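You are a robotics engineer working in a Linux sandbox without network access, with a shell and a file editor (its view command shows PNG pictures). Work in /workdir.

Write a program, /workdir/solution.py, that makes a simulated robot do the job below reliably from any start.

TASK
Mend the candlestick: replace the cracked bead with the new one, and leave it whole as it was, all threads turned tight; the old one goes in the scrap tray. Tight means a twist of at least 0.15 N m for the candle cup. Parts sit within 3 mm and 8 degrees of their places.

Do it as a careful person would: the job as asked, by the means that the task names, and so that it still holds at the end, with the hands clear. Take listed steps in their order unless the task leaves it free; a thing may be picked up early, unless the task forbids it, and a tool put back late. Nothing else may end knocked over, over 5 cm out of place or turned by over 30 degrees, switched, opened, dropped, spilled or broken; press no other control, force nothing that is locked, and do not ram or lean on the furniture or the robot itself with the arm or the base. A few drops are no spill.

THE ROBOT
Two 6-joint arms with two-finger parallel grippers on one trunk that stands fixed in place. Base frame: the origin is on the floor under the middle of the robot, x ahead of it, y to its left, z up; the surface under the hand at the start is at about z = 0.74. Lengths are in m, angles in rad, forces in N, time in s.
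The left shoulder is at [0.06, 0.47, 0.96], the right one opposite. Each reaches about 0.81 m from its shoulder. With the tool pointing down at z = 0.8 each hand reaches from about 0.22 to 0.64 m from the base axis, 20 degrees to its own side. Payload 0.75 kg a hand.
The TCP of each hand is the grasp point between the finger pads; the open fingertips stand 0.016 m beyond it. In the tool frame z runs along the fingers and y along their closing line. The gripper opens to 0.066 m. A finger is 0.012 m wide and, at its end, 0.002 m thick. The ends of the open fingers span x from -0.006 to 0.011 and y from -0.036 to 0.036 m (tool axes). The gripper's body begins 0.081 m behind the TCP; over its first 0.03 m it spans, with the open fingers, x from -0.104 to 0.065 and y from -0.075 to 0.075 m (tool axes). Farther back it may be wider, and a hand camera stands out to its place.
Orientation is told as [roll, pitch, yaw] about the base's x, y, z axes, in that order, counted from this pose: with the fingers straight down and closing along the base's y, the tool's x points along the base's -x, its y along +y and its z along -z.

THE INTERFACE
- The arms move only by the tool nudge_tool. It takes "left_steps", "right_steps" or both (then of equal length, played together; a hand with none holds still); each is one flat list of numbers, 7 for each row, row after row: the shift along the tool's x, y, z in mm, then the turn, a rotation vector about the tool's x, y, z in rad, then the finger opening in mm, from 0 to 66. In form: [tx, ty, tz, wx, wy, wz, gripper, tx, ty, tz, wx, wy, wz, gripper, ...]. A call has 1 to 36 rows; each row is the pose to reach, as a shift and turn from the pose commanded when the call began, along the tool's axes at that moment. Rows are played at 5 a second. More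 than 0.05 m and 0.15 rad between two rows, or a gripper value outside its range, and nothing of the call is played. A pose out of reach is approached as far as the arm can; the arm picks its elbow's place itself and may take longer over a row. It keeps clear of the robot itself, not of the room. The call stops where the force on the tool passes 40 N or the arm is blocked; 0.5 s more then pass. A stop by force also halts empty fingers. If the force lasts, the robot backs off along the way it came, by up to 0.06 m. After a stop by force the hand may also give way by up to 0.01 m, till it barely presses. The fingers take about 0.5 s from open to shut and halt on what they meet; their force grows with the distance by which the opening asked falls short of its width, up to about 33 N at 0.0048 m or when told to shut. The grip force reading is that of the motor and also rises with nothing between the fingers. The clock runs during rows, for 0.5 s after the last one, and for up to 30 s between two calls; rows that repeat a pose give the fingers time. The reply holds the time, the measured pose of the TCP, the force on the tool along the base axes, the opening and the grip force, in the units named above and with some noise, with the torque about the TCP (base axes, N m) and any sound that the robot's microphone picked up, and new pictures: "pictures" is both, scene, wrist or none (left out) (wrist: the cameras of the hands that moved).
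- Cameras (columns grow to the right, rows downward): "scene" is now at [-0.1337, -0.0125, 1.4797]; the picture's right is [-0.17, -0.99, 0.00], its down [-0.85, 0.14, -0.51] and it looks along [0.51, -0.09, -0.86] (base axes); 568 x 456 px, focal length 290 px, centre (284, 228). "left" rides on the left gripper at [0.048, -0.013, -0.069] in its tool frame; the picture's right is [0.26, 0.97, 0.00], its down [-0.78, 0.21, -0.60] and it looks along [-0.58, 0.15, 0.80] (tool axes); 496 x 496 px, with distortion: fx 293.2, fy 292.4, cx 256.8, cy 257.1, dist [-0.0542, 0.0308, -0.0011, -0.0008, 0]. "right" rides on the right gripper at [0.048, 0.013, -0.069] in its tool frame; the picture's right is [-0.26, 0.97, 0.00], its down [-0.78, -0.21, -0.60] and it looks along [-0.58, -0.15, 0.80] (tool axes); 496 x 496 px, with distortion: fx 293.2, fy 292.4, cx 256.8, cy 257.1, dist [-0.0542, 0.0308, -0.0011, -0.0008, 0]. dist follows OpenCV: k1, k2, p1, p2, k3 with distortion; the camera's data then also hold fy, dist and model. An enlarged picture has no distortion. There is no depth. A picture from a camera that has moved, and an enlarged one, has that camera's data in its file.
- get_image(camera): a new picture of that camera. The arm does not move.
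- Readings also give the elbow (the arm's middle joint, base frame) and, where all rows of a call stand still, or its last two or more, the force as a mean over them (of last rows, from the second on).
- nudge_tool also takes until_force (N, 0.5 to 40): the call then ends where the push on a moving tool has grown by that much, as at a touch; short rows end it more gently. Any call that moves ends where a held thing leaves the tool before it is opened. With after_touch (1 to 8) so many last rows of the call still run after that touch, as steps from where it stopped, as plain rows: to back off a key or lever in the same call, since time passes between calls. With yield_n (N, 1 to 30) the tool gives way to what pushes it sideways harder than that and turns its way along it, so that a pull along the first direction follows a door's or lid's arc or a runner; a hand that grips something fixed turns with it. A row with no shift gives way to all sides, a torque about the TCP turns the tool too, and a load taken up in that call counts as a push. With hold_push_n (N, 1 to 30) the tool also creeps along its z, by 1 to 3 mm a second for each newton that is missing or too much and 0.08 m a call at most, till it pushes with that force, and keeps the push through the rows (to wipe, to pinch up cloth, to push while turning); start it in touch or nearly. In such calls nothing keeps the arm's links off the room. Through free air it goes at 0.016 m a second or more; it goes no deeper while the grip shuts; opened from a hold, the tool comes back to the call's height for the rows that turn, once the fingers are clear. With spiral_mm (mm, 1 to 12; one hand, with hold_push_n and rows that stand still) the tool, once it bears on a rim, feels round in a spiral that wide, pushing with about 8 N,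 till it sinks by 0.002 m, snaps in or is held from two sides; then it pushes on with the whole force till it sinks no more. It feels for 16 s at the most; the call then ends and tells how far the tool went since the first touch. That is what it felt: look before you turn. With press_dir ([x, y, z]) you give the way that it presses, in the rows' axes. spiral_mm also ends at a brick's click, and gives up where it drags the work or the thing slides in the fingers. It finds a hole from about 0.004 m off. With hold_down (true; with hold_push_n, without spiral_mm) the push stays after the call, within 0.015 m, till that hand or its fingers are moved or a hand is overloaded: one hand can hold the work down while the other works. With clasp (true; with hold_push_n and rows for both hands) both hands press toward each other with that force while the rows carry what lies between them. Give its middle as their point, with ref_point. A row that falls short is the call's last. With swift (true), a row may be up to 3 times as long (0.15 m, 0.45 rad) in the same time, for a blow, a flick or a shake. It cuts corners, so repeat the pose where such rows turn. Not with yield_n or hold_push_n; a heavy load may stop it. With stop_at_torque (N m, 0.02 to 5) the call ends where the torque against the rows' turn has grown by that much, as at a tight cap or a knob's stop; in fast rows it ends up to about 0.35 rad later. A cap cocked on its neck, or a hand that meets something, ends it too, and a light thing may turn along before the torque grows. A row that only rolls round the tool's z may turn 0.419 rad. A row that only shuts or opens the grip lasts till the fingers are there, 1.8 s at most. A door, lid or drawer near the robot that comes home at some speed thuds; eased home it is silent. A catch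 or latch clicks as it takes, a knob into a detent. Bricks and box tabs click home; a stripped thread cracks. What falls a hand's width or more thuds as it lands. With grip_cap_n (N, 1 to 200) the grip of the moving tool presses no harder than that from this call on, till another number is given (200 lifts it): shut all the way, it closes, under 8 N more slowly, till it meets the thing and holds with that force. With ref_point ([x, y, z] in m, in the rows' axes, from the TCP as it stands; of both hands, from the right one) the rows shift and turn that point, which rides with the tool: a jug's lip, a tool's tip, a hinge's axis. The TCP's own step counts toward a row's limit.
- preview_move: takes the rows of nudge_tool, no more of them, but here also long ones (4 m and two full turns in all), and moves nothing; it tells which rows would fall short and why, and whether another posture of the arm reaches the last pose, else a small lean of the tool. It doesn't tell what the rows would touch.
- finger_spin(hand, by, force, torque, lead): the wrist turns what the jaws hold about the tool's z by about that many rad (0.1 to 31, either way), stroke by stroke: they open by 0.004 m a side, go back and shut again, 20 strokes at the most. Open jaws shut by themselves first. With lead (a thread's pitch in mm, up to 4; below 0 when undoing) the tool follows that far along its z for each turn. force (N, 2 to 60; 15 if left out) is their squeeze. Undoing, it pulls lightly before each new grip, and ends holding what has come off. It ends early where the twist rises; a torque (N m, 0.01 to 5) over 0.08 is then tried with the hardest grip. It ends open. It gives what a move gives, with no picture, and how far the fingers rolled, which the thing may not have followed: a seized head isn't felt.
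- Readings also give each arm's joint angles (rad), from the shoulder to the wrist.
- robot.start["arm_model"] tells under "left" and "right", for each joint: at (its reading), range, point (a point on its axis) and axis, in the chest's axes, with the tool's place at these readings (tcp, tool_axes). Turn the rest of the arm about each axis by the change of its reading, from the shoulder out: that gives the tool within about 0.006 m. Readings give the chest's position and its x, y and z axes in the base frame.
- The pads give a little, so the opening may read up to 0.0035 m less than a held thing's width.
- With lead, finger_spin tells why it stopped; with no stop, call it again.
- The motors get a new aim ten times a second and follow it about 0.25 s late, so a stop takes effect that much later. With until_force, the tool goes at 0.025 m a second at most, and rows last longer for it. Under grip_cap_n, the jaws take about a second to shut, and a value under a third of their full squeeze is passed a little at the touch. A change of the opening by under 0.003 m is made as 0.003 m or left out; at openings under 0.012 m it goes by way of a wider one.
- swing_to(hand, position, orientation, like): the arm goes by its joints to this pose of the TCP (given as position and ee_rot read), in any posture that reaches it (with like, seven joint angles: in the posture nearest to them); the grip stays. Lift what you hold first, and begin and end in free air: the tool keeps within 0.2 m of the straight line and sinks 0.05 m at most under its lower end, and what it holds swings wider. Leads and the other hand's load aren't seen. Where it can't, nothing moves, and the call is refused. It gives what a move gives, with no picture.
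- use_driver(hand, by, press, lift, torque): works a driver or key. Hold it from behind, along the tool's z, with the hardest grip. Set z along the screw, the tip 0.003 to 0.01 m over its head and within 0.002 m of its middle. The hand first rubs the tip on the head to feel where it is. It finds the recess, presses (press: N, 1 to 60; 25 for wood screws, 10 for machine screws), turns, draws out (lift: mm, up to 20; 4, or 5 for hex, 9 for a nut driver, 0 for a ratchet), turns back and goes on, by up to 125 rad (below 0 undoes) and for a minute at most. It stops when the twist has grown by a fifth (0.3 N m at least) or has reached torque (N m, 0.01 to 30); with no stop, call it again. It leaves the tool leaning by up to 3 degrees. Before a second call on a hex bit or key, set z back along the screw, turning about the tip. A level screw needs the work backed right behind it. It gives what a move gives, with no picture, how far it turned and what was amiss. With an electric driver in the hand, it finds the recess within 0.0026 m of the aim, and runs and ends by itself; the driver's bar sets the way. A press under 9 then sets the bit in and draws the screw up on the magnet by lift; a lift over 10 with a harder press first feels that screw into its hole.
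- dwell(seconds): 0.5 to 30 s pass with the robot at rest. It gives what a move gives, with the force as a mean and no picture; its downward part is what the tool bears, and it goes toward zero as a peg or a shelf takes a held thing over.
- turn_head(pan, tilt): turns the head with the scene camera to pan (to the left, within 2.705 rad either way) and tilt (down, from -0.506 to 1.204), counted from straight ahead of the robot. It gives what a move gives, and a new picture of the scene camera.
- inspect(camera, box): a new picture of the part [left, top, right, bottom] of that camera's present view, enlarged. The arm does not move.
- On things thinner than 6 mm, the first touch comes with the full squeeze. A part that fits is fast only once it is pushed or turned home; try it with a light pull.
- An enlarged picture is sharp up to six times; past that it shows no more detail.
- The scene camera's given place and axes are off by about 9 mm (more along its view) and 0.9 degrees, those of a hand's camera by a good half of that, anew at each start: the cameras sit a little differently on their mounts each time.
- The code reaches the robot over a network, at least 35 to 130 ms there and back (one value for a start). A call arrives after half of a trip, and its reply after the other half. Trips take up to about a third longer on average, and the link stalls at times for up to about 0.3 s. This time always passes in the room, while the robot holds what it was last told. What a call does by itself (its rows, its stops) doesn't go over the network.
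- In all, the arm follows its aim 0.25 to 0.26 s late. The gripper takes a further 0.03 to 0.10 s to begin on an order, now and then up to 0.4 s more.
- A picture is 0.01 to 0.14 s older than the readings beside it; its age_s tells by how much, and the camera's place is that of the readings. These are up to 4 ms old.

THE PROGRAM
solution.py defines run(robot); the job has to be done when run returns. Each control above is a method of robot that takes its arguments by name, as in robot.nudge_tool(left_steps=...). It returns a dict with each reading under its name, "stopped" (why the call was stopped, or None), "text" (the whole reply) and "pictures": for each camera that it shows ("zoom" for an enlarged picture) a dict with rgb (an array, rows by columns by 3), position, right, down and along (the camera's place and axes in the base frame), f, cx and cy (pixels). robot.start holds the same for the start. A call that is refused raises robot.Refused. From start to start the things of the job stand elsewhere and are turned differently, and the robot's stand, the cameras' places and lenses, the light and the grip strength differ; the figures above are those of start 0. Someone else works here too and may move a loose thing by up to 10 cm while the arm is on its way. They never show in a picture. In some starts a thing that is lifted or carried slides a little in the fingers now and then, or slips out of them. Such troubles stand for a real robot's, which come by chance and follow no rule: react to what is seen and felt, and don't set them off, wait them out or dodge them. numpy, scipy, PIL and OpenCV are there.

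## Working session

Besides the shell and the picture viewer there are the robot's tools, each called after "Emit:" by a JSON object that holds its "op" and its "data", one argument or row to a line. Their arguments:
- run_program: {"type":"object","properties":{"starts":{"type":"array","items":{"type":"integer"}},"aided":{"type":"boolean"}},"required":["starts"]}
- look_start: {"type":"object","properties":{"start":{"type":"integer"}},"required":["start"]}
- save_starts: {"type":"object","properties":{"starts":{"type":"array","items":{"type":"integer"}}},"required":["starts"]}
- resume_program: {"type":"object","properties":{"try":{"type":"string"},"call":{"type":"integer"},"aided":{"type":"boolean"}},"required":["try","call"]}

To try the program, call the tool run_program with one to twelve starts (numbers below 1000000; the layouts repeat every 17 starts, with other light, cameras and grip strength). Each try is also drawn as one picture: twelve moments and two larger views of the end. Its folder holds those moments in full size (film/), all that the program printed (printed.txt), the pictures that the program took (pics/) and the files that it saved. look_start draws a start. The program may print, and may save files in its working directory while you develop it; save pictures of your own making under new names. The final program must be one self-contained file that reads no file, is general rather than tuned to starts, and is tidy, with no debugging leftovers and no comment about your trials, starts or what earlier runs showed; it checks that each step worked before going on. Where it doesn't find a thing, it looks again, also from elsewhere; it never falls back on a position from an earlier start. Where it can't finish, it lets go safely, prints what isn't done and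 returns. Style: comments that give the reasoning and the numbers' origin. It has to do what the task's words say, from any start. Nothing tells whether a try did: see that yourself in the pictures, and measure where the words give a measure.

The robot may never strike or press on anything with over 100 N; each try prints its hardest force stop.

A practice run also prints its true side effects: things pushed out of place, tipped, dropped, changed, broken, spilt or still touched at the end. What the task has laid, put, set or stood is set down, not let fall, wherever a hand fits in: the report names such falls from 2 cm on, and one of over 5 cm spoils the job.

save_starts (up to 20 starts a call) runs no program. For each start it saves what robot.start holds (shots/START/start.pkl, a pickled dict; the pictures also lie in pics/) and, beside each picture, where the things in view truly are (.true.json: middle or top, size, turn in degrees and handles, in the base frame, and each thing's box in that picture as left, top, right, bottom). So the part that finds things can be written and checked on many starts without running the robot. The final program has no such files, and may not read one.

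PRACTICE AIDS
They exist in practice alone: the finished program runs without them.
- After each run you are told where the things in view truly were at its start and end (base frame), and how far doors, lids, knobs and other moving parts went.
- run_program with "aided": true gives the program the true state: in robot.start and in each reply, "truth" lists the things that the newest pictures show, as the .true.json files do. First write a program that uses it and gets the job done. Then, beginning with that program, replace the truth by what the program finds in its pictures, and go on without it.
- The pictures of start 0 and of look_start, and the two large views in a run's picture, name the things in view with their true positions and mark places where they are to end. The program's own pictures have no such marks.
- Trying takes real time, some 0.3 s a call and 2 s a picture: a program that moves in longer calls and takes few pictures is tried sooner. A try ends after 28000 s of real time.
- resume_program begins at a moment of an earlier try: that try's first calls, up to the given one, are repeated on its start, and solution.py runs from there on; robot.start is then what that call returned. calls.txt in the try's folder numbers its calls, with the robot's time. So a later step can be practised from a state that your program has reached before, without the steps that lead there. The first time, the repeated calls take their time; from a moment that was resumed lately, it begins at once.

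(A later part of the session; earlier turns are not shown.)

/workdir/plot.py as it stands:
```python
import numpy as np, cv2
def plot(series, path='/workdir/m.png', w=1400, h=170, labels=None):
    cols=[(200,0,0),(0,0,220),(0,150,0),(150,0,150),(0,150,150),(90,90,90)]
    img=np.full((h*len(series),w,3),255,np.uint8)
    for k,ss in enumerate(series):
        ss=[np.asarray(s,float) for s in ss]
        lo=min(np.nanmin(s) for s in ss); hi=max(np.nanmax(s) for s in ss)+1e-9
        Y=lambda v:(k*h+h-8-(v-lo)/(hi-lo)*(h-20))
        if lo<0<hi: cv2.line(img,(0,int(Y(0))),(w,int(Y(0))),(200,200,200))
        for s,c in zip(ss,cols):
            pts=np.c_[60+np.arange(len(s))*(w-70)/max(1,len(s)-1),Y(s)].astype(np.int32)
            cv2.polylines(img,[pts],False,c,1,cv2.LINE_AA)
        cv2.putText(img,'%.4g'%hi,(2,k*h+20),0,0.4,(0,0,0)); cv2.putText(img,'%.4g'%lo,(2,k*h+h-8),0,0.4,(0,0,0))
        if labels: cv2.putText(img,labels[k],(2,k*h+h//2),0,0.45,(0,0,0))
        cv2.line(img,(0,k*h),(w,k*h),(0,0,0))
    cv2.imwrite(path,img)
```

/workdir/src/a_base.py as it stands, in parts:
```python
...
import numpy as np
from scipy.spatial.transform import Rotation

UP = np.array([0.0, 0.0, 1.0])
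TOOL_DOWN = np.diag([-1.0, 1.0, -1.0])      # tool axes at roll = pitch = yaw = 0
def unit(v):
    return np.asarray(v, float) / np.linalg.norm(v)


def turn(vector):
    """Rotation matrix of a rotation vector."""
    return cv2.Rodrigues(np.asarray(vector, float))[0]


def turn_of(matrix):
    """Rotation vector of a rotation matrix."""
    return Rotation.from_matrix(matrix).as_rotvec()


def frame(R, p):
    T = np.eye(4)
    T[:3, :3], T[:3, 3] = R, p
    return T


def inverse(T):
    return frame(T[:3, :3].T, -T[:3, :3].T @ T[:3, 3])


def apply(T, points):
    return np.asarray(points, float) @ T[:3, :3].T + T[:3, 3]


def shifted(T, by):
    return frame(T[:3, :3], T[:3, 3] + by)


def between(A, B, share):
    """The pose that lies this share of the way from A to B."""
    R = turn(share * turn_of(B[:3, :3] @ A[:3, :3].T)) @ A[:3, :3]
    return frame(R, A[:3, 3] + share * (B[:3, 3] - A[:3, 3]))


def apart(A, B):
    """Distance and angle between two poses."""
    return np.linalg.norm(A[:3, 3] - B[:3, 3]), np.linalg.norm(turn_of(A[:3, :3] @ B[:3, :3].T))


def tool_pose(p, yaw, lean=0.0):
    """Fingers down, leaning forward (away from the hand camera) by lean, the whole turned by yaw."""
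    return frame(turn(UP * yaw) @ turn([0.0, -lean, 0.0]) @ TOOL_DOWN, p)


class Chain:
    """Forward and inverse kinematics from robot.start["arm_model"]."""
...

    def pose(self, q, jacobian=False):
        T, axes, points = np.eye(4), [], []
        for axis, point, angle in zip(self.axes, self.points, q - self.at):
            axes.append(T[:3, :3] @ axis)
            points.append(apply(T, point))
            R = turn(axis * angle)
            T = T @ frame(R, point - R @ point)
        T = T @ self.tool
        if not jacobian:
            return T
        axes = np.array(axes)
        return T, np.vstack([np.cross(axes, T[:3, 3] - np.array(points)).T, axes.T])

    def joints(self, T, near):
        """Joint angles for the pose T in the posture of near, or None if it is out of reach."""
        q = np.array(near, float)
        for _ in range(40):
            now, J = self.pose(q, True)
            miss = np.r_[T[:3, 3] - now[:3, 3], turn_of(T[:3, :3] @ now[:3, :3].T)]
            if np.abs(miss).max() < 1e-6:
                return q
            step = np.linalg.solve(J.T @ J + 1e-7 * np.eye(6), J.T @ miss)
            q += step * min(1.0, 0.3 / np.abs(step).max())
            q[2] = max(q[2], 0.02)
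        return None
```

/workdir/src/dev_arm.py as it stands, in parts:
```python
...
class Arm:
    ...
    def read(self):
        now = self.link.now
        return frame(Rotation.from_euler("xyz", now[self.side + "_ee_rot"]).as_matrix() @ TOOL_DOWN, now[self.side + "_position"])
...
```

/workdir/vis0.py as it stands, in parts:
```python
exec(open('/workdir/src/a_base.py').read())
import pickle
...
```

```bash
cd /workdir; python3 - <<'EOF'
s=open('src/a_base.py').read()
old=s[s.index("    def pose(self, q, jacobian=False):"):s.index("    def joints(self, T, near):")]
new='''    def links(self, q):
        """The tool's pose, and each joint's axis and a point on it."""
        T, axes, points = np.eye(4), [], []
        for axis, point, angle in zip(self.axes, self.points, q - self.at):
            axes.append(T[:3, :3] @ axis)
            points.append(T[:3, :3] @ point + T[:3, 3])
            R = turn(axis * angle)
            T = T @ frame(R, point - R @ point)
        return T @ self.tool, np.array(axes), np.array(points)

    def pose(self, q):
        return self.links(q)[0]

    def jacobian(self, q):
        T, axes, points = self.links(q)
        return T, np.vstack([np.cross(axes, T[:3, 3] - points).T, axes.T])

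    def weight(self, q):
        """Rough torque of gravity on each joint (N m), from masses at elbow, wrist and hand."""
        T, axes, points = self.links(q)
        masses = ((2, 5.0, points[2]), (3, 6.0, points[4]), (5, 8.0, (points[4] + T[:3, 3]) / 2))
        torque = np.zeros(6)
        for joints, newtons, place in masses:
            lever = place - points[:joints]
            torque[:joints] += newtons * (axes[:joints, 1] * lever[:, 0] - axes[:joints, 0] * lever[:, 1])
        return torque

'''
s=s.replace(old,new).replace("now, J = self.pose(q, True)","now, J = self.jacobian(q)")
open('src/a_base.py','w').write(s)
EOF
cat > src/b_view.py <<'EOF'


class View:
    """A picture with its lens and the pose that the robot gives for its camera."""

    def __init__(self, picture):
        self.rgb = np.asarray(picture["rgb"], np.float32)
        self.focal = np.array([picture["f"], picture.get("fy", picture["f"])])
        self.centre = np.array([picture["cx"], picture["cy"]]) - 0.5    # cx, cy count from the corner
        self.dist = np.array(picture.get("dist", np.zeros(5)), float)
        u, _, v = np.linalg.svd(np.c_[picture["right"], picture["down"], picture["along"]])
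        self.given = frame(u @ v, picture["position"])
        self.pose = self.given          # the best known pose in the world

    def project(self, points, camera=None):
        """Pixels of points; camera is the camera's pose in the points' frame."""
        camera = self.pose if camera is None else camera
        p = (np.asarray(points, float) - camera[:3, 3]) @ camera[:3, :3]
        depth = np.maximum(p[..., 2], 1e-3)
        x, y = p[..., 0] / depth, p[..., 1] / depth
        r2 = np.minimum(x * x + y * y, 3.0)
        k1, k2, p1, p2, k3 = self.dist
        gain = 1 + r2 * (k1 + r2 * (k2 + r2 * k3))
        bent = np.stack([x * gain + 2 * p1 * x * y + p2 * (r2 + 2 * x * x),
                         y * gain + 2 * p2 * x * y + p1 * (r2 + 2 * y * y)], -1)
        return bent * self.focal + self.centre

    def colours(self, pixels, image=None):
        """Colours at a 2-D array of pixels; NaN outside the picture."""
        pixels = np.clip(pixels, -1e4, 1e4).astype(np.float32)
        return cv2.remap(self.rgb if image is None else image, pixels[..., 0], pixels[..., 1],
                         cv2.INTER_LINEAR, borderMode=cv2.BORDER_CONSTANT, borderValue=(np.nan,) * 4)

    def normals(self, camera, points, tangents, outwards):
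        """Pixels of an outline, and its unit normals in the picture, pointing outward."""
        pixels = self.project(points, camera)
        along = self.project(points + 1e-4 * tangents, camera) - pixels
        normals = along[:, ::-1] * [1, -1] / (np.linalg.norm(along, axis=1)[:, None] + 1e-12)
        side = ((self.project(points + 1e-4 * outwards, camera) - pixels) * normals).sum(1)
        return pixels, normals * np.where(side < 0, -1, 1)[:, None]


# Edges are sought in colour profiles across the outline, sampled every half pixel from inside
# to outside. A rule turns profiles into edge strengths: zero where the edge is of the wrong kind.
MARGIN = 10     # samples at each end of a profile that only serve the rules


def ahead(profile, samples):
    return np.roll(profile, -samples, axis=1)


def rise(profile):
    return ahead(profile, 2) - ahead(profile, -2)


def warmth(rgb):
    """Above 0.15 for wood, above 0.7 for the red tray, below zero for the green board."""
    return (rgb[..., 0] - rgb[..., 1]) / (rgb.mean(-1) + 8)


def wood_to_board(profile):
    warm, light = warmth(profile), profile.mean(-1)
    inside, outside = ahead(warm, -6), ahead(warm, 7)
    fits = (inside > 0.1) & (inside < 0.6) & (outside < inside - 0.15) & (outside < 0.04)
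    fits &= (ahead(light, 7) > 30) & (ahead(light, -6) > 35)
    return -rise(profile[..., 0] - 0.9 * profile[..., 1]), fits, 5.0


def black_to_light(profile):
    light = profile.mean(-1)
    return rise(light), ahead(light, -5) < np.minimum(70, 0.7 * ahead(light, 5)), 12.0


def any_edge(profile):
    return np.linalg.norm(rise(profile), axis=-1), True, 10.0


def find_edges(view, camera, outline, reach, rule):
    """For each point of the outline, the best edge within reach pixels along its normal."""
    points = outline[0]
    pixels, normals = view.normals(camera, *outline)
    offsets = np.arange(-2 * reach - MARGIN, 2 * reach + MARGIN + 1) / 2
    line = pixels[:, None] + offsets[:, None] * normals[:, None]
    beside = (normals[:, ::-1] * [1, -1])[:, None]
    profile = sum(view.colours(line + k * beside) for k in (-1, 0, 1)) / 3
    seen = ~np.isnan(profile[:, len(offsets) // 2, 0]) & (apply(inverse(camera), points)[:, 2] > 0.02)
    with np.errstate(invalid="ignore"):
        strength, fits, least = rule(profile)
    strength = np.nan_to_num(strength)
    peaks = fits & (strength >= ahead(strength, 1)) & (strength >= ahead(strength, -1))
    # of two edges of like strength the nearer one is taken
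    score = np.where(peaks, strength / (1 + (offsets / reach) ** 2), 0)[:, MARGIN:-MARGIN]
    best = score.argmax(1) + MARGIN
    top = strength[np.arange(len(best)), best]
    window = best[:, None] + np.arange(-3, 4)
    weight = np.maximum(np.take_along_axis(strength, window, 1) - 0.5 * top[:, None], 0)
    offset = (weight * offsets[window]).sum(1) / (weight.sum(1) + 1e-9)
    found = seen & (score.max(1) > 0) & (top > least)
    return found, pixels + offset[:, None] * normals, normals


def fit_edges(view, outline_from, camera_at, prior, cov, reaches, rule, start=None):
    """Adjust parameters so that a known outline falls on the picture's edges.

    camera_at(x) is the camera's pose in the outline's frame, outline_from(eye) the outline as seen
    from there. Returns x, its covariance, and for each point of the outline whether it met an edge.
    """
    x = np.array(prior if start is None else start, float)
    n = len(x)
    stiffness = np.zeros((n + 1, n + 1))
    stiffness[:n, :n] = np.linalg.inv(cov)
    stiffness[n, n] = 1 / 0.3 ** 2      # blur and glare shift all edges alike, by some 0.3 px
    bias = 0.0
    for reach in reaches:
        camera = camera_at(x)
        outline = outline_from(camera[:3, 3])
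        found, pixels, normals = find_edges(view, camera, outline, reach, rule)
        points, pixels, normals = outline[0][found], pixels[found], normals[found]

        def misses(at):
            return ((view.project(points, camera_at(at)) - pixels) * normals).sum(1)

        miss = misses(x)
        J = np.stack([(misses(x + 1e-6 * e) - miss) / 1e-6 for e in np.eye(n)] + [np.ones(len(miss))], 1)
        step = np.r_[np.zeros(n), bias]
        for scale in np.geomspace(reach / 2, max(0.5, reach / 10), 8):
            # neighbouring points share their errors, so each counts as 0.7 px; outliers fade out
            weight = 1 / (1 + ((miss + J @ step) / scale) ** 2) ** 2 / max(0.7, scale) ** 2
            information = stiffness + (J.T * weight) @ J
            step = -np.linalg.solve(information, (J.T * weight) @ miss + stiffness @ np.r_[x - prior, 0])
        x, bias = x + step[:n], step[n]
    met = found.copy()
    met[found] = np.abs(miss + J @ step) < 1.0
    return x, np.linalg.inv(information)[:n, :n], met


def circle(radius, z, count):
    """Outline of a circle about the z axis: points, tangents and outward directions."""
    angle = np.arange(count) * 2 * np.pi / count
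    out = np.c_[np.cos(angle), np.sin(angle), np.zeros(count)]
    return radius * out + z * UP, np.cross(UP, out), out


def segment(a, b, outward, count):
    a, b = np.asarray(a, float), np.asarray(b, float)
    return np.linspace(a, b, count), np.tile(unit(b - a), (count, 1)), np.tile(unit(outward), (count, 1))


def joined(outlines):
    return tuple(np.vstack(column) for column in zip(*outlines))


# The repair board, in its own frame: origin on its top in the middle of the wooden ring that
# seats the candlestick's foot, y along its length. Sizes as measured in pictures.
BOARD_HALF = np.array([0.12, 0.25])
RING_RADIUS, RING_HEIGHT, RING_POINTS = 0.0503, 0.004, 100


def board_outline(eye):
    """The ring's outer edge, then those edges of the board behind which the table shows."""
    points, tangents, out = circle(RING_RADIUS, RING_HEIGHT, RING_POINTS)
    # where the ring's side faces the camera, its shaded wall blurs the edge: about half of it counts
    facing = ((eye - points) * out).sum(1) > 0
    points[facing, 2] = 0.6 * RING_HEIGHT
    parts = [(points, tangents, out)]
    for axis in (0, 1):
        for sign in (-1, 1):
            normal, along = sign * np.eye(3)[axis], np.eye(3)[1 - axis] * (BOARD_HALF[1 - axis] - 0.012)
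            if eye @ normal < BOARD_HALF[axis]:
                middle = normal * BOARD_HALF[axis]
                parts.append(segment(middle - along, middle + along, -normal, int(400 * BOARD_HALF[1 - axis])))
    return joined(parts)


def finger_outline(gap):
    """The three straight edges of each fingertip that the hand camera sees, in tool axes."""
    parts = []
    for side in (-1, 1):
        def at(x, y, z):
            return np.array([x / 1000, side * (y / 1000 + gap / 2), z / 1000])
        # millimetres, fitted to enlarged pictures at several openings
        parts += [segment(at(-1.8, 0.0, 14.5), at(-9.0, 1.9, -6.0), [-1, -side, 0], 14),
                  segment(at(0.7, -0.15, 16.0), at(6.8, -0.15, 16.0), [0, -side / 2, 1], 10),
                  segment(at(8.95, 1.65, 15.0), at(12.0, 9.7, -2.0), [1, side, 1], 14)]
    return joined(parts)
EOF
cat > src/c_calib.py <<'EOF'


class Calibration:
    """Where one hand and its camera truly are, learnt from every picture of the board.

    The readings differ from the truth by an offset in each joint, by joints that give under the
    arm's weight, by the stand's place, and by the camera's seat on its mount. A Kalman filter
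    holds these; its slow drift lets the newest pictures decide near the present pose.
    """
    OFFSET, GIVE, STAND, MOUNT = slice(0, 6), slice(6, 10), slice(10, 13), slice(13, 19)
    SPREAD = np.r_[0.025, 0.02, 0.02, 0.05, 0.05, 0.05, 0.003, 0.003, 0.01, 0.01, [0.01] * 3, [0.005] * 3, [0.008] * 3]
    DRIFT = np.r_[[0.0003] * 6, [0.0] * 4, [0.0001] * 3, [0.00002] * 6]
    JITTER = np.r_[[0.00015] * 3, [0.0005] * 3]     # what the model misses in a single picture

    def __init__(self, chain):
        self.chain = chain
        self.x = np.zeros(len(self.SPREAD))
        self.cov = np.diag(self.SPREAD ** 2)

    def errors(self, q, x):
        return x[self.OFFSET] + np.r_[0, x[self.GIVE], 0] * self.chain.weight(q)

    def tool(self, q, x=None):
        """The tool's true pose at these joint readings."""
        x = self.x if x is None else x
        return shifted(self.chain.pose(q + self.errors(q, x)), x[self.STAND])

    def joints(self, T, near):
        """The joint readings at which the tool truly has the pose T, or None."""
        true = self.chain.joints(shifted(T, -self.x[self.STAND]), near + self.errors(near, self.x))
        if true is None:
            return None
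        return true - self.errors(true - self.errors(near, self.x), self.x)

    def mount(self, nominal, x=None):
        """The camera's true pose in tool axes."""
        seat = (self.x if x is None else x)[self.MOUNT]
        return frame(turn(seat[3:]) @ nominal[:3, :3], nominal[:3, 3] + seat[:3])

    def see_fingers(self, view, nominal, gap, reaches):
        outline = finger_outline(gap)
        x, cov, met = fit_edges(view, lambda eye: outline, lambda x: self.mount(nominal, x),
                                self.x, self.cov, reaches, black_to_light)
        # each fingertip has to show most of its edges
        if min(met[:len(met) // 2].mean(), met[len(met) // 2:].mean()) < 0.6:
            return False
        self.x, self.cov = x, cov
        return True

    def see_board(self, view, nominal, q, board):
        """Learn from the board in this picture, and set the view's pose. False if it isn't seen."""
        n = len(self.x)
        to_board = inverse(board)

        def camera_at(x):
            return to_board @ self.tool(q, x) @ self.mount(nominal, x) @ frame(turn(x[n + 3:]), x[n:n + 3])

        prior = np.r_[self.x, np.zeros(6)]
        cov = block_diag(self.cov + np.diag(self.DRIFT ** 2), np.diag(self.JITTER ** 2))
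        view.pose = board @ camera_at(prior)
        # how far off the ring may be in the picture sets the reach of the search
        middle = view.project(np.zeros(3), camera_at(prior))
        J = np.stack([(view.project(np.zeros(3), camera_at(prior + 1e-6 * e)) - middle) / 1e-6
                      for e in np.eye(n + 6)], 1)
        spread = J @ cov @ J.T
        reach = int(np.clip(4 * np.sqrt(np.trace(spread)), 6, 70))
        start = prior
        if reach > 10:
            start = prior + cov @ J.T @ np.linalg.solve(spread, ring_shift(view, camera_at(prior), reach))
        reaches = (min(reach, 20), min(reach, 10), 5, 3)
        x, cov, met = fit_edges(view, board_outline, camera_at, prior, cov, reaches, wood_to_board, start)
        self.last = (met[:RING_POINTS].sum(), met[RING_POINTS:].sum(), reach)
        if met[:RING_POINTS].sum() < 20 and (reach > 10 or met.sum() < 50):
            return False
        self.x, self.cov = x[:n], cov[:n, :n]
        view.pose = board @ camera_at(x)
        return True


def ring_shift(view, camera, reach):
    """The shift in pixels that best lays the wooden ring on the picture."""
    warm = warmth(cv2.GaussianBlur(view.rgb, (0, 0), 1.0))
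    wood, green = ((warm > 0.12) & (warm < 0.6)).astype(np.float32), (warm < 0.03).astype(np.float32)
    shifts = np.stack(np.meshgrid(*[np.arange(-reach, reach + 1, 2)] * 2), -1).reshape(-1, 1, 2)

    def sample(image, radius):
        pixels = view.project(circle(radius, RING_HEIGHT, 48)[0], camera)
        return np.nan_to_num(view.colours(pixels + shifts, image))

    score = sample(wood, 0.93 * RING_RADIUS) * sample(green, 1.12 * RING_RADIUS) * sample(green, 0.75 * RING_RADIUS)
    return shifts[score.sum(1).argmax(), 0]
EOF
sed -i 's/^from scipy.spatial.transform import Rotation/from scipy.linalg import block_diag\nfrom scipy.spatial.transform import Rotation/' src/a_base.py
cat > off.py <<'EOF'
# offline helpers
import pickle,sys,glob,json
for f in ['a_base','b_view','c_calib']: exec(open(f'/workdir/src/{f}.py').read())
np.set_printoptions(precision=4, suppress=True, linewidth=170)
def read_pose(now,side): return frame(Rotation.from_euler("xyz", now[side + "_ee_rot"]).as_matrix() @ TOOL_DOWN, now[side + "_position"])
def draw(img,uv,col=(255,0,255),k=1,r=12):
    for u in uv:
        if np.all(np.abs(u)<1e4): cv2.circle(img,(int(round((u[0]+.5)*k*16-8)),int(round((u[1]+.5)*k*16-8))),r,col,-1,cv2.LINE_AA,4)
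def tile(imgs,cols,path='/workdir/m.png',size=None):
    if size: imgs=[cv2.resize(i,(size,int(size*i.shape[0]/i.shape[1])),interpolation=cv2.INTER_AREA) for i in imgs]
    h=max(i.shape[0] for i in imgs); w=max(i.shape[1] for i in imgs)
    W=np.zeros((h*((len(imgs)+cols-1)//cols),w*cols,3),np.uint8)
    for k,i in enumerate(imgs): W[(k//cols)*h:(k//cols)*h+i.shape[0],(k%cols)*w:(k%cols)*w+i.shape[1]]=i
    cv2.imwrite(path,W[...,::-1])
EOF
cat > an8.py <<'EOF'
exec(open('off.py').read())
import time
for run in ['006_start7','007_start1']:
  S,HR,HL,st,C=pickle.load(open(f'runs/{run}/d.pkl','rb'))
  for side in ('right','left'):
    K=Chain(st,side); cal=Calibration(K); board=frame(np.eye(3),C+[0.004,-0.006,0.752]); first=True
    for s in S:
        if s['cam']!=side or s['tag'] in('fing','fingzoom'): continue
        v=View(s['pic']); Tr=read_pose(s['now'],side); M=inverse(Tr)@v.given; q=K.joints(Tr,np.array(s['now'][side+'_joint angles'])[K.used])
        t=time.time(); f=cal.see_fingers(v,M,s['now'][side+'_finger_gap'],(30,20,10,5,3) if first else (4,3)); first=first and not f
        T0=cal.tool(q); ok=cal.see_board(v,M,q,board); T1=cal.tool(q)
        print(side[0],f,ok,*cal.last,np.round((T1-T0)[:3,3]*1000,1),np.round(np.degrees(apart(T0,T1)[1]),2),np.round(cal.x[13:16]*1000,1),round(time.time()-t,2))
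EOF
python3 an8.py
```

```text
r True True 49 65 70 [ 1.3 -2.6  0.8] 1.52 [-7.7 -1.6  1.2] 0.08
r False True 61 48 6 [ 0.6 -0.2  0.3] 0.13 [-7.7 -1.5  1.2] 0.05
r True True 61 45 6 [-0.1 -0.  -0.2] 0.03 [-7.8 -1.4  1.2] 0.05
r True True 61 50 6 [-0.1 -0.  -0.1] 0.03 [-7.8 -1.5  1.2] 0.05
r False True 63 52 6 [ 0.1 -0.2  0.1] 0.03 [-7.8 -1.5  1.2] 0.05
r True True 62 50 6 [-0.1  0.  -0.1] 0.03 [-7.8 -1.4  1.3] 0.05
r False True 61 66 6 [-0.  -0.2  0. ] 0.09 [-7.9 -1.5  1.2] 0.05
r False True 60 124 6 [ 0.7 -0.6  0.2] 0.23 [-7.8 -1.5  1.2] 0.05
r False True 60 141 6 [ 0.5 -0.4  0.1] 0.14 [-7.8 -1.5  1.2] 0.05
r False True 62 96 6 [-0.   0.5  0.1] 0.05 [-7.8 -1.6  1.1] 0.05
r False True 62 96 6 [ 0.1  0.2 -0. ] 0.04 [-7.7 -1.6  1.1] 0.05
r False True 60 115 6 [ 0.2  0.4 -0. ] 0.1 [-7.6 -1.6  1.1] 0.05
r True True 61 50 6 [-0.2 -0.  -0. ] 0.02 [-7.8 -1.5  1.1] 0.04
r True True 72 110 6 [-0.3  0.  -0. ] 0.04 [-7.7 -1.5  1.1] 0.04
r True True 75 92 6 [-0.4  0.   0.1] 0.03 [-7.7 -1.5  1.1] 0.04
r False True 70 135 6 [ 0.  -0.3  0.3] 0.13 [-7.7 -1.5  1.1] 0.05
r False True 68 96 6 [ 0.2 -1.3 -0.3] 0.11 [-7.6 -1.5  1.1] 0.05
r False True 64 67 6 [-0.  -0.9  0.2] 0.06 [-7.7 -1.5  1.1] 0.04
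r False True 55 58 6 [ 0.7 -0.1 -0.2] 0.3 [-7.7 -1.4  1.1] 0.04
r False True 67 92 6 [ 0.1  0.2 -0.2] 0.05 [-7.6 -1.4  1.1] 0.05
r False True 38 99 6 [-0.   0.1  0.1] 0.02 [-7.6 -1.4  1.1] 0.05
r False True 12 94 6 [ 0.  -0.  -0.1] 0.02 [-7.6 -1.4  1.1] 0.05
r False True 59 122 6 [0.3 0.  0.2] 0.04 [-7.6 -1.4  1.1] 0.05
r False True 50 116 6 [ 0.6 -0.2  0.3] 0.06 [-7.6 -1.4  1.1] 0.05
r True True 82 46 6 [-0.7  0.4 -0.4] 0.1 [-7.4 -1.4  1.2] 0.05
r True True 62 50 6 [-0.2  0.2  0.2] 0.04 [-7.4 -1.4  1.2] 0.04
l True True 57 164 70 [ 1.6 -7.3 -2.3] 2.61 [ 3.1  1.6 -5.4] 0.08
l False True 72 96 7 [1.3 0.8 0.3] 0.18 [ 3.1  1.1 -5.3] 0.05
l False True 62 94 6 [ 0.3 -0.2  1. ] 0.06 [ 3.1  1.1 -5.4] 0.05
l False True 91 116 6 [ 0.4 -0.1 -0.1] 0.33 [ 3.4  1.6 -5.3] 0.05
l False True 90 75 6 [ 0.2 -0.1 -0.4] 0.13 [ 3.5  1.6 -5.4] 0.05
r True True 63 123 70 [ 4.7 -3.5  1.7] 6.92 [ 3.3  1.3 -6.4] 0.08
r False True 62 147 7 [ 0.6  0.4 -0.1] 0.07 [ 3.2  1.  -6.5] 0.05
r False True 64 114 6 [-0.5  0.3 -0. ] 0.06 [ 3.2  1.  -6.6] 0.05
r True True 64 45 6 [-0.2 -0.   0.1] 0.03 [ 3.2  1.  -6.5] 0.05
r False True 75 150 12 [-0.5 -1.7 -0.6] 0.21 [ 3.2  1.  -6.5] 0.05
r True True 92 57 6 [-1.7 -1.6  0.3] 0.16 [ 3.3  1.  -6.5] 0.05
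r False True 91 140 6 [ 1.2 -0.6  0.1] 0.05 [ 3.4  1.  -6.5] 0.05
r True True 55 91 6 [ 0.3  0.5 -0. ] 0.07 [ 3.5  1.  -6.4] 0.05
r True True 35 49 6 [-0.   0.1 -0. ] 0.02 [ 3.5  1.  -6.3] 0.05
l True True 48 152 70 [ 5.9 -1.5 -0.2] 4.06 [-4.2  0.3  2.6] 0.08
l False True 92 161 6 [1.8 0.7 0.4] 0.59 [-3.7  0.7  2.6] 0.05
l False True 57 84 6 [-0.4 -0.3 -0.5] 0.1 [-3.7  0.7  2.6] 0.05
l True True 63 80 8 [ 0.8 -0.  -1.2] 0.09 [-3.8  0.7  2.7] 0.05
l True True 74 178 6 [ 0.9 -0.9  0.6] 0.11 [-3.8  0.6  2.8] 0.05
l False True 90 72 6 [-0.6 -1.   0.2] 0.07 [-3.8  0.5  2.8] 0.05
l False True 67 38 6 [-0.1 -0.  -0. ] 0.04 [-3.8  0.5  2.8] 0.05
```

```bash
cd /workdir; cat > an9.py <<'EOF'
exec(open('off.py').read())
for run in ['006_start7','006_start1']:
  S,HR,HL,st,C=pickle.load(open(f'runs/{run}/d.pkl','rb'))
  K=Chain(st,'right'); H=HR
  for j in range(6):
    for big in (1,0):
      A=[];b=[]
      for qd,q0,way,miss,band,n in H:
        moved=abs(qd[j]+miss[j]-q0[j])
        if way[j]==0 or moved<0.0015 or (moved>0.02)!=big: continue
        e=miss[j]+band[j,0]-way[j]*band[j,1]; w=K.weight(qd)[j]
        A.append([1,w,-way[j],-way[j]*abs(w)*0]); b.append(e*1000)
      A=np.array(A);b=np.array(b)
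      if len(b)<5: continue
      x=np.linalg.lstsq(A,b,rcond=1e-6)[0]
      print(run,j,'big' if big else 'small',len(b),'c,k,h',np.round(x[:3],1),'rms',np.round(np.std(A@x-b),1),'w range',np.round([A[:,1].min(),A[:,1].max()],1))
EOF
python3 an9.py
```

```text
006_start7 0 big 14 c,k,h [1.7 0.  2.6] rms 3.1 w range [0. 0.]
006_start7 0 small 21 c,k,h [0.5 0.  3.3] rms 2.3 w range [0. 0.]
006_start7 1 big 18 c,k,h [-19.8   3.9  13.9] rms 4.2 w range [3.6 7.6]
006_start7 1 small 30 c,k,h [-5.4  2.1 12.9] rms 2.3 w range [4.  7.3]
006_start7 2 big 19 c,k,h [ 1.6 -0.3  5.5] rms 4.7 w range [3.  4.2]
006_start7 2 small 30 c,k,h [13.6 -3.7  5.3] rms 3.0 w range [3.2 4.2]
006_start7 3 big 12 c,k,h [-10.7 -74.7  -0.7] rms 15.3 w range [-0.   0.1]
006_start7 3 small 35 c,k,h [  -6.2 -122.6    1.3] rms 3.9 w range [-0.   0.1]
006_start7 4 big 17 c,k,h [ 1.4  0.5 -0.1] rms 4.4 w range [-0.   0.3]
006_start7 4 small 42 c,k,h [ 3.  -2.9  1.3] rms 2.9 w range [-0.   0.3]
006_start7 5 big 24 c,k,h [4.9 0.  0.1] rms 12.6 w range [0. 0.]
006_start7 5 small 36 c,k,h [2.6 0.  1.4] rms 4.8 w range [0. 0.]
006_start1 0 big 13 c,k,h [-0.1  0.   0.9] rms 3.6 w range [0. 0.]
006_start1 0 small 20 c,k,h [0.8 0.  2.9] rms 1.2 w range [0. 0.]
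006_start1 1 big 19 c,k,h [-12.8   3.   14.9] rms 4.4 w range [3.6 8.8]
006_start1 1 small 31 c,k,h [-11.1   2.9  14.2] rms 2.1 w range [5.2 8.8]
006_start1 2 big 19 c,k,h [-4.1 -0.1  5.4] rms 4.6 w range [3.2 4.3]
006_start1 2 small 40 c,k,h [21.5 -6.5  4.6] rms 4.1 w range [3.2 4.3]
006_start1 3 big 11 c,k,h [-2.  92.  -5.8] rms 7.5 w range [-0.1  0.1]
006_start1 3 small 30 c,k,h [ -0.  -11.6   1.6] rms 3.2 w range [-0.1  0.1]
006_start1 4 big 17 c,k,h [2.6 6.7 1.9] rms 4.4 w range [0.  0.3]
006_start1 4 small 40 c,k,h [ 5.1 -9.1  0.1] rms 3.6 w range [0.  0.3]
006_start1 5 big 24 c,k,h [-0.4  0.  -1.3] rms 8.1 w range [0. 0.]
006_start1 5 small 27 c,k,h [0.3 0.  0.8] rms 3.7 w range [0. 0.]
```

```bash
cd /workdir; cat > an10.py <<'EOF'
exec(open('off.py').read())
am,cp,D=pickle.load(open('runs/005_start1/fr.pkl','rb'))
K=Chain({'arm_model':am,'chest axes':np.eye(3),'chest position':cp},'right')
E=[];Tq=[];Wt=[]
for P,R,n,hold,r in D:
    q=K.joints(read_pose(r,'right'),np.array(r['right_joint angles'])[K.used]); qc=K.joints(frame(R,P),q)
    J=K.jacobian(q)[1]; E.append((qc-q)*1000); Tq.append(J.T@np.r_[r['right_contact_force'],r['right_wrist_torque']]); Wt.append(K.weight(q))
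E=np.array(E);Tq=np.array(Tq);Wt=np.array(Wt)
for j in range(6):
    A=np.c_[E[:,j]/1000,np.ones(len(E))]; x=np.linalg.lstsq(A,Tq[:,j],rcond=None)[0]
    print(j,x,'rms',np.std(A@x-Tq[:,j]),'tau range',np.percentile(Tq[:,j],[3,50,97]),'e',np.percentile(E[:,j],[3,50,97]),'w',Wt[:,j].mean())
from plot import plot
plot([[E[:,j]/np.std(E[:,j]),-Tq[:,j]/np.std(Tq[:,j])] for j in range(6)],h=120,w=1200)
EOF
python3 an10.py
```

```text
0 [-11.8274   0.0172] rms 0.25018135598363067 tau range [-0.4909  0.0076  0.4873] e [-4.6554  0.6854  4.3076] w 0.0
1 [37.4537  0.8672] rms 0.6478195628813038 tau range [-1.1203  0.3051  1.4723] e [-38.9781 -11.505    1.2135] w 8.432420743302368
2 [-184.8584   -2.197 ] rms 1.1181222067279328 tau range [-2.6653  0.3123  2.5666] e [-28.0379 -11.9655   3.9294] w 4.169723064836758
3 [-10.9799   0.0088] rms 0.10083348536867832 tau range [-0.1964  0.0056  0.1917] e [-5.5192  0.0277  4.9629] w -0.0007356788636468112
4 [194.4347  -0.7904] rms 1.1565876458166666 tau range [-2.1487  0.0713  1.8822] e [-7.4089  3.2792 12.5648] w -0.02052763760972143
5 [-2.0642 -0.0035] rms 0.021316338706787164 tau range [-0.0423 -0.009   0.0373] e [-4.6218  0.7546  5.7941] w 0.0
```

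View /workdir/m.png

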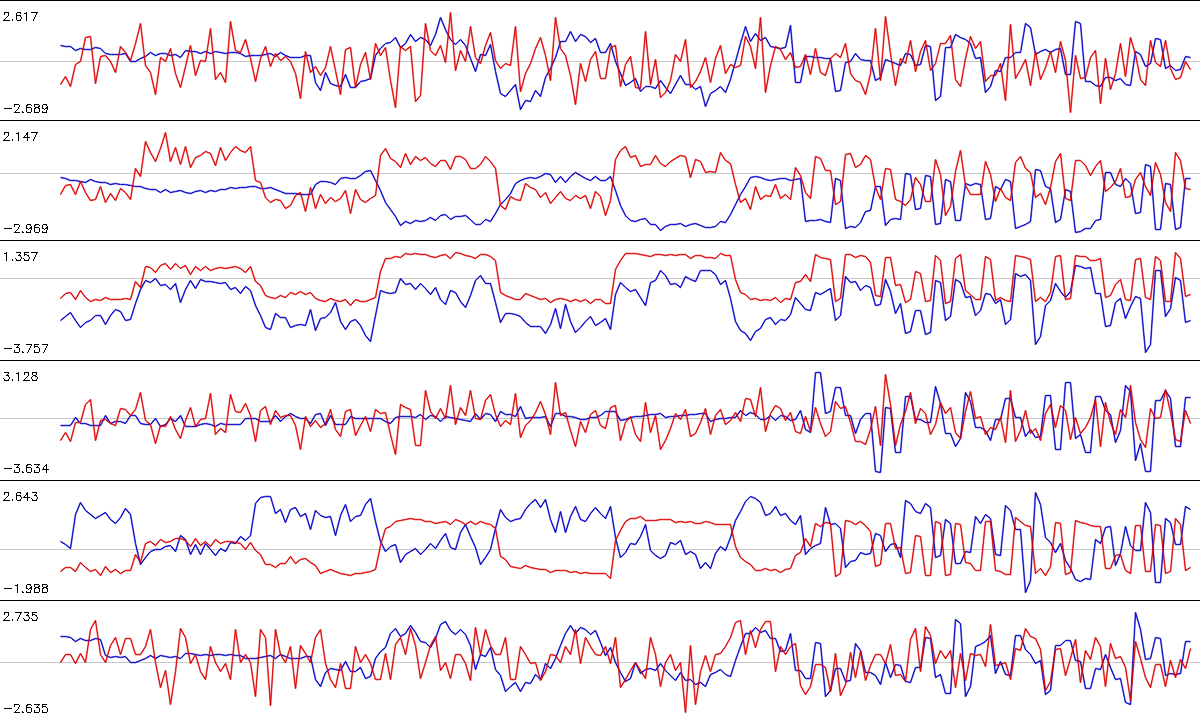

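```bash
cd /workdir; cat > src/d_hand.py <<'EOF'


class Trouble(Exception):
    """A step could not be done."""


class Link:
    """The robot, with its newest readings."""

    def __init__(self, robot):
        self.robot, self.now = robot, robot.start

    def call(self, control, **arguments):
        reply = getattr(self.robot, control)(**arguments)
        if "right_position" in reply:
            self.now = reply
        return reply

    def picture(self, camera, box=None):
        if box is None:
            return View(self.call("get_image", camera=camera)["pictures"][camera])
        return View(self.call("inspect", camera=camera, box=[int(b) for b in box])["pictures"]["zoom"])


class Hand:
    """Moves one hand to true poses, in spite of its soft and sticking joints.

    A joint rests anywhere within a band around its sagged command: it moves only once the command
    leads by the band's half width. So each row is worked out in joint space, with that lead added
    in the direction each joint has to go. Middle and width of each band are learnt on the way.
    """
    SAG = np.array([0, 0.003, 0.003, 0, 0, 0])                          # rad per N m of weight
    HALF_BAND = np.array([0.003, 0.014, 0.006, 0.002, 0.002, 0.002])    # rad, measured in slow sweeps
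    SCATTER = np.array([0.0015, 0.003, 0.004, 0.002, 0.003, 0.002])     # rad, where a joint comes to rest

    def __init__(self, link, side):
        self.link, self.side = link, side
        self.chain = Chain(link.robot.start, side)
        self.calibration = Calibration(self.chain)
        self.aim = self.reading()       # the pose last commanded, in the robot's own terms
        self.opening = min(66.0, 1000 * self.gap())
        self.band = np.c_[np.zeros(6), self.HALF_BAND]
        self.band_cov = np.array([np.diag([(1.5 * s) ** 2, (0.25 * h) ** 2]) for s, h in zip(self.SCATTER, self.HALF_BAND)])
        self.nominal = None             # the camera's given pose in tool axes

    def value(self, name):
        return self.link.now[f"{self.side}_{name}"]

    def gap(self):
        return self.value("finger_gap")

    def reading(self):
        return frame(Rotation.from_euler("xyz", self.value("ee_rot")).as_matrix() @ TOOL_DOWN, self.value("position"))

    def joints(self):
        """Joint angles; worked back from the pose, which is read more finely than they are."""
        coarse = np.array(self.value("joint angles"))[self.chain.used]
        fine = self.chain.joints(self.reading(), coarse)
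        return coarse if fine is None else fine

    def pose(self):
        return self.calibration.tool(self.joints())

    def command_for(self, q, lead):
        """The pose to command so that the joints rest at q; lead runs from -1 to 1 across each band."""
        return self.chain.pose(q - self.SAG * self.chain.weight(q) - self.band[:, 0] + lead * self.band[:, 1])

    def play(self, aims, **options):
        """Send commanded poses as rows. The robot takes 36 in a call."""
        for first in range(0, len(aims), 36):
            batch, rows = aims[first:first + 36], []
            for aim in batch:
                step = inverse(self.aim) @ aim
                rows += [*(1000 * step[:3, 3]), *turn_of(step[:3, :3]), self.opening]
            reply = self.link.call("nudge_tool", **{f"{self.side}_steps": [float(v) for v in rows]}, **options)
            self.aim = batch[-1]
            if reply["stopped"]:
                self.aim = self.command_for(self.joints(), 0)
                return False
        return True

    def swing(self, goal):
        """A long move in free air. As it names its goal outright, the command is known after it."""
        rpy = Rotation.from_matrix(goal[:3, :3] @ TOOL_DOWN.T).as_euler("xyz")
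        self.link.call("swing_to", hand=self.side, position=[float(v) for v in goal[:3, 3]],
                       orientation=[float(v) for v in rpy])
        self.aim = goal

    def route(self, goals, stride, q=None):
        """Joint readings, row by row, along straight lines through these true poses; None if out of reach."""
        route = [self.joints() if q is None else q]
        start = self.calibration.tool(route[0])
        for goal in goals:
            distance, angle = apart(start, goal)
            rows = int(np.ceil(max(distance / stride, angle / 0.11, 0.01)))
            for row in range(1, rows + 1):
                route.append(self.calibration.joints(between(start, goal, row / rows), route[-1]))
                if route[-1] is None:
                    return None
            start = goal
        return np.array(route)

    def move(self, *goals, stride=0.02, free=True, **options):
        """Go through these true poses. With free, nothing is touched, so the miss teaches the bands."""
        route = self.route(goals, stride)
        if route is None:
            raise Trouble(f"the {self.side} arm can't reach its goal")
        ways, way, mark = [], np.zeros(6), route[0]
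        for q in route[1:]:
            moves = np.abs(q - mark) > 0.0006       # a joint with less to go is left where it sticks
            way, mark = np.where(moves, np.sign(q - mark), way), np.where(moves, q, mark)
            ways.append(way)
        # first take up the bands, and at the end go back toward their middles, where the arm stays put
        aims = [self.command_for(route[0], 0.7 * ways[0])]
        aims += [self.command_for(q, way) for q, way in zip(route[1:], ways)]
        aims += [aims[-1], self.command_for(route[-1], 0.3 * way)]
        done = self.play(aims, **options)
        if done and free:
            self.learn_bands(self.joints() - route[-1], way, np.abs(route[-1] - route[0])[:5].max())
        return done

    def learn_bands(self, miss, way, travel):
        for j in range(6):
            cov = self.band_cov[j] + np.diag([0.03 + 2 * travel ** 2, 0.002]) * self.SCATTER[j] ** 2
            if way[j]:
                seen = np.array([1.0, -way[j]])
                gain = cov @ seen / (seen @ cov @ seen + self.SCATTER[j] ** 2)
                self.band[j] += gain * np.clip(miss[j], -4 * self.SCATTER[j], 4 * self.SCATTER[j])
                cov = cov - np.outer(gain, seen @ cov)
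            self.band_cov[j] = cov

    def miss(self, goal):
        """Sideways and upward distance (m) and angle (rad) from the goal."""
        now = self.pose()
        off = now[:3, 3] - goal[:3, 3]
        return np.hypot(off[0], off[1]), off[2], apart(now, goal)[1]

    def settle(self, goal, sideways=0.0005, upright=0.001, tries=8, **options):
        """Move and correct until the hand rests this near the goal."""
        for _ in range(tries):
            self.move(goal, **options)
            across, up, angle = self.miss(goal)
            if across < sideways and abs(up) < upright and angle < 0.008:
                return True
        return False

    def grip(self, opening, force=None):
        """Set the opening (mm); with force (N), the squeeze is held to that."""
        self.opening = opening
        self.play([self.aim] * 2, **({} if force is None else {"grip_cap_n": force}))
        return self.gap()

    def look(self, board, point=None, radius=None):
        """A picture from this hand's camera with its true pose; enlarged around a point if one is given."""
        box = None
        if point is not None:
            box = self.box(point, radius)
        view = self.link.picture(self.side, box)
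        nominal = inverse(self.reading()) @ view.given
        if box is None:
            self.nominal, self.lens = nominal, view
        view.sees_board = self.calibration.see_board(view, nominal, self.joints(), board)
        view.mount = self.calibration.mount(nominal)
        return view

    def box(self, point, radius):
        """The square of the camera's view that holds a ball of this radius."""
        camera = self.pose() @ self.calibration.mount(self.nominal)
        size = self.lens.rgb.shape[0]
        half = np.clip(self.lens.focal[0] * radius / np.linalg.norm(point - camera[:3, 3]), size / 12, size / 2)
        middle = np.clip(self.lens.project(point, camera), half, size - half)
        return [*(middle - half), *(middle + half)]

    def find_fingers(self):
        """Seat the camera on its mount by the fingertips in its picture."""
        view = self.link.picture(self.side)
        self.nominal, self.lens = inverse(self.reading()) @ view.given, view
        return self.calibration.see_fingers(view, self.nominal, self.gap(), (40, 25, 12, 6, 3))
EOF
cat > src/dev.py <<'EOF'

import pickle, sys
np.set_printoptions(precision=4, suppress=True, linewidth=170)
_LOG = open('log.txt', 'w')
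def log(*a, **k): print(*a, **k, file=_LOG); _LOG.flush()
SHOTS = []
def keep(tag, view, hand=None, **more):
    d = dict(view.__dict__); d['rgb'] = view.rgb.astype(np.uint8)
    SHOTS.append(dict(tag=tag, view=d, tool=None if hand is None else hand.pose(), gap=None if hand is None else hand.gap(), **more))
    return view
def dump(**more): pickle.dump((SHOTS, more), open('d.pkl', 'wb'))
def show(hand, tag=''):
    r = hand.link.now; h = hand.side; T = hand.pose()
    log(tag,'t',r['t'],'true',np.round(T[:3,3]*1000,1),'F',r[h+'_contact_force'],'T',r[h+'_wrist_torque'],'gap',r[h+'_finger_gap'],'gf',r[h+'_grasp_force'],'stop',r['stopped'])
    ex=[l for l in r['text'].split('\n') if not l.startswith(('t:','left_','right_','chest','head pan')) and 'joints allow' not in l]
    if ex: log('    ',ex)
def truth(r, names=None):
    T={}; s=''
    for t in r.get('truth') or []:
        T.setdefault(t['name'],t)
        if names and any(n in t['name'] for n in names) and 'centre' in t: s+=f" | {t['name'].split()[-1]} {t.get('centre')} y{t.get('yaw')} t{t.get('tilt')}"
    if names: log('      T',s)
    return T
def state_save(name, **objs): pickle.dump({k: {a: b for a, b in (o.__dict__ if hasattr(o,'__dict__') else {'v': o}).items()} for k, o in objs.items()}, open(name, 'wb'))
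def devsetup(robot):
    link=Link(robot); R=Hand(link,'right'); L=Hand(link,'left')
    C=np.array(truth(robot.start)['candlestick foot']['centre'])*[1,1,0]+[0,0,0.752]; board=frame(np.eye(3),C)
    for H,sg in ((L,1),(R,-1)):
        H.swing(tool_pose([0.33,0.40*sg,0.95],0)); H.grip(48); log('fingers',H.find_fingers(),H.calibration.x[13:16])
    head=np.arctan2(*(C-R.chain.shoulder)[1::-1]); fw=np.array([np.cos(head),np.sin(head),0])
    for d,z,yaw,lean in ((0.10,0.23,0,0),(0.05,0.20,1.0,0),(0.05,0.20,-1.2,0),(0.08,0.17,0,0.3)):
        R.move(tool_pose(C-d*fw+z*UP,head+yaw,lean)); v=R.look(board); log(v.sees_board,R.calibration.last)
    return link,R,L,C,board,head,fw
EOF
cat > mk.sh <<'EOF'
#!/bin/bash
# dev build: core + dev helpers + the given experiment
cd /workdir; cat src/a_base.py src/b_view.py src/c_calib.py src/d_hand.py src/dev.py $1 > solution.py; python3 -m py_compile solution.py
EOF
chmod +x mk.sh; cat > x1.py <<'EOF'
def run(robot):
    link,R,L,C,board,head,fw=devsetup(robot)
    def T(names=('cup','foot','pan')):
        truth(link.call('inspect',camera='right',box=[100,0,400,300]),names)
    P=lambda z,yaw: tool_pose(C+z*UP,head+yaw)
    R.move(P(0.19,0)); R.look(board)
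    R.opening=44
    log(R.settle(P(0.165,-1.3)),R.miss(P(0.165,-1.3))); keep('above',R.look(board),R)
    keep('cupzoom',R.look(board,C+0.125*UP,0.04),R)
    z=0.134
    for stroke in range(8):
        log(R.settle(P(z,-1.3),stride=0.01),R.miss(P(z,-1.3)))
        R.grip(0,25); show(R,'gripped'); 
        if stroke==0: keep('gripped',R.look(board),R); T()
        R.move(P(z,-1.0),free=False); show(R,'first bit')
        if stroke==0: T()
        R.move(P(z,1.3),free=False); show(R,'turned'); T()
        R.grip(44)
    keep('end',R.look(board),R)
    dump(C=C)
EOF
./mk.sh x1.py
```

```text
(no output)
```

Emit:
{"op": "run_program", "data": {
  "starts": [1],
  "aided": true
}}

```text
start 1: the program ran to its end; ended at 186 s after 94 calls; force stops 0; side effects: none; picture: runs/008_start1/film.png
truly, at the start (base frame, m): silver stem middle [0.38, -0.048, 0.791], turned -90.0 degrees; gilt collar middle [0.38, -0.048, 0.81], turned -90.0 degrees; new bead middle [0.388, 0.09, 0.765], turned 30.0 degrees; drip pan middle [0.38, -0.048, 0.855], turned -90.0 degrees; candle cup middle [0.38, -0.048, 0.873], turned -90.0 degrees; cracked bead middle [0.38, -0.048, 0.828], turned -90.0 degrees; candle scrap top [0.44, -0.228, 0.756], turned -90.0 degrees; candlestick foot middle [0.38, -0.048, 0.808], turned -90.0 degrees; repair board middle [0.38, -0.048, 0.75], turned -90.0 degrees; scrap tray middle [0.44, -0.228, 0.766], turned -90.0 degrees
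truly, at the end (base frame, m): silver stem middle [0.38, -0.048, 0.791], turned -80.0 degrees; new bead middle [0.388, 0.09, 0.765], turned 30.0 degrees; drip pan middle [0.38, -0.048, 0.855], turned -80.0 degrees; candle cup middle [0.38, -0.049, 0.876], turned 22.0 degrees; candle scrap top [0.44, -0.228, 0.756], turned -90.0 degrees; candlestick foot middle [0.38, -0.049, 0.808], turned -80.0 degrees; repair board middle [0.38, -0.048, 0.75], turned -90.0 degrees; scrap tray middle [0.44, -0.228, 0.766], turned -90.0 degrees; candlestick leaflet middle [0.734, -0.16, 0.873], turned -105.0 degrees
```

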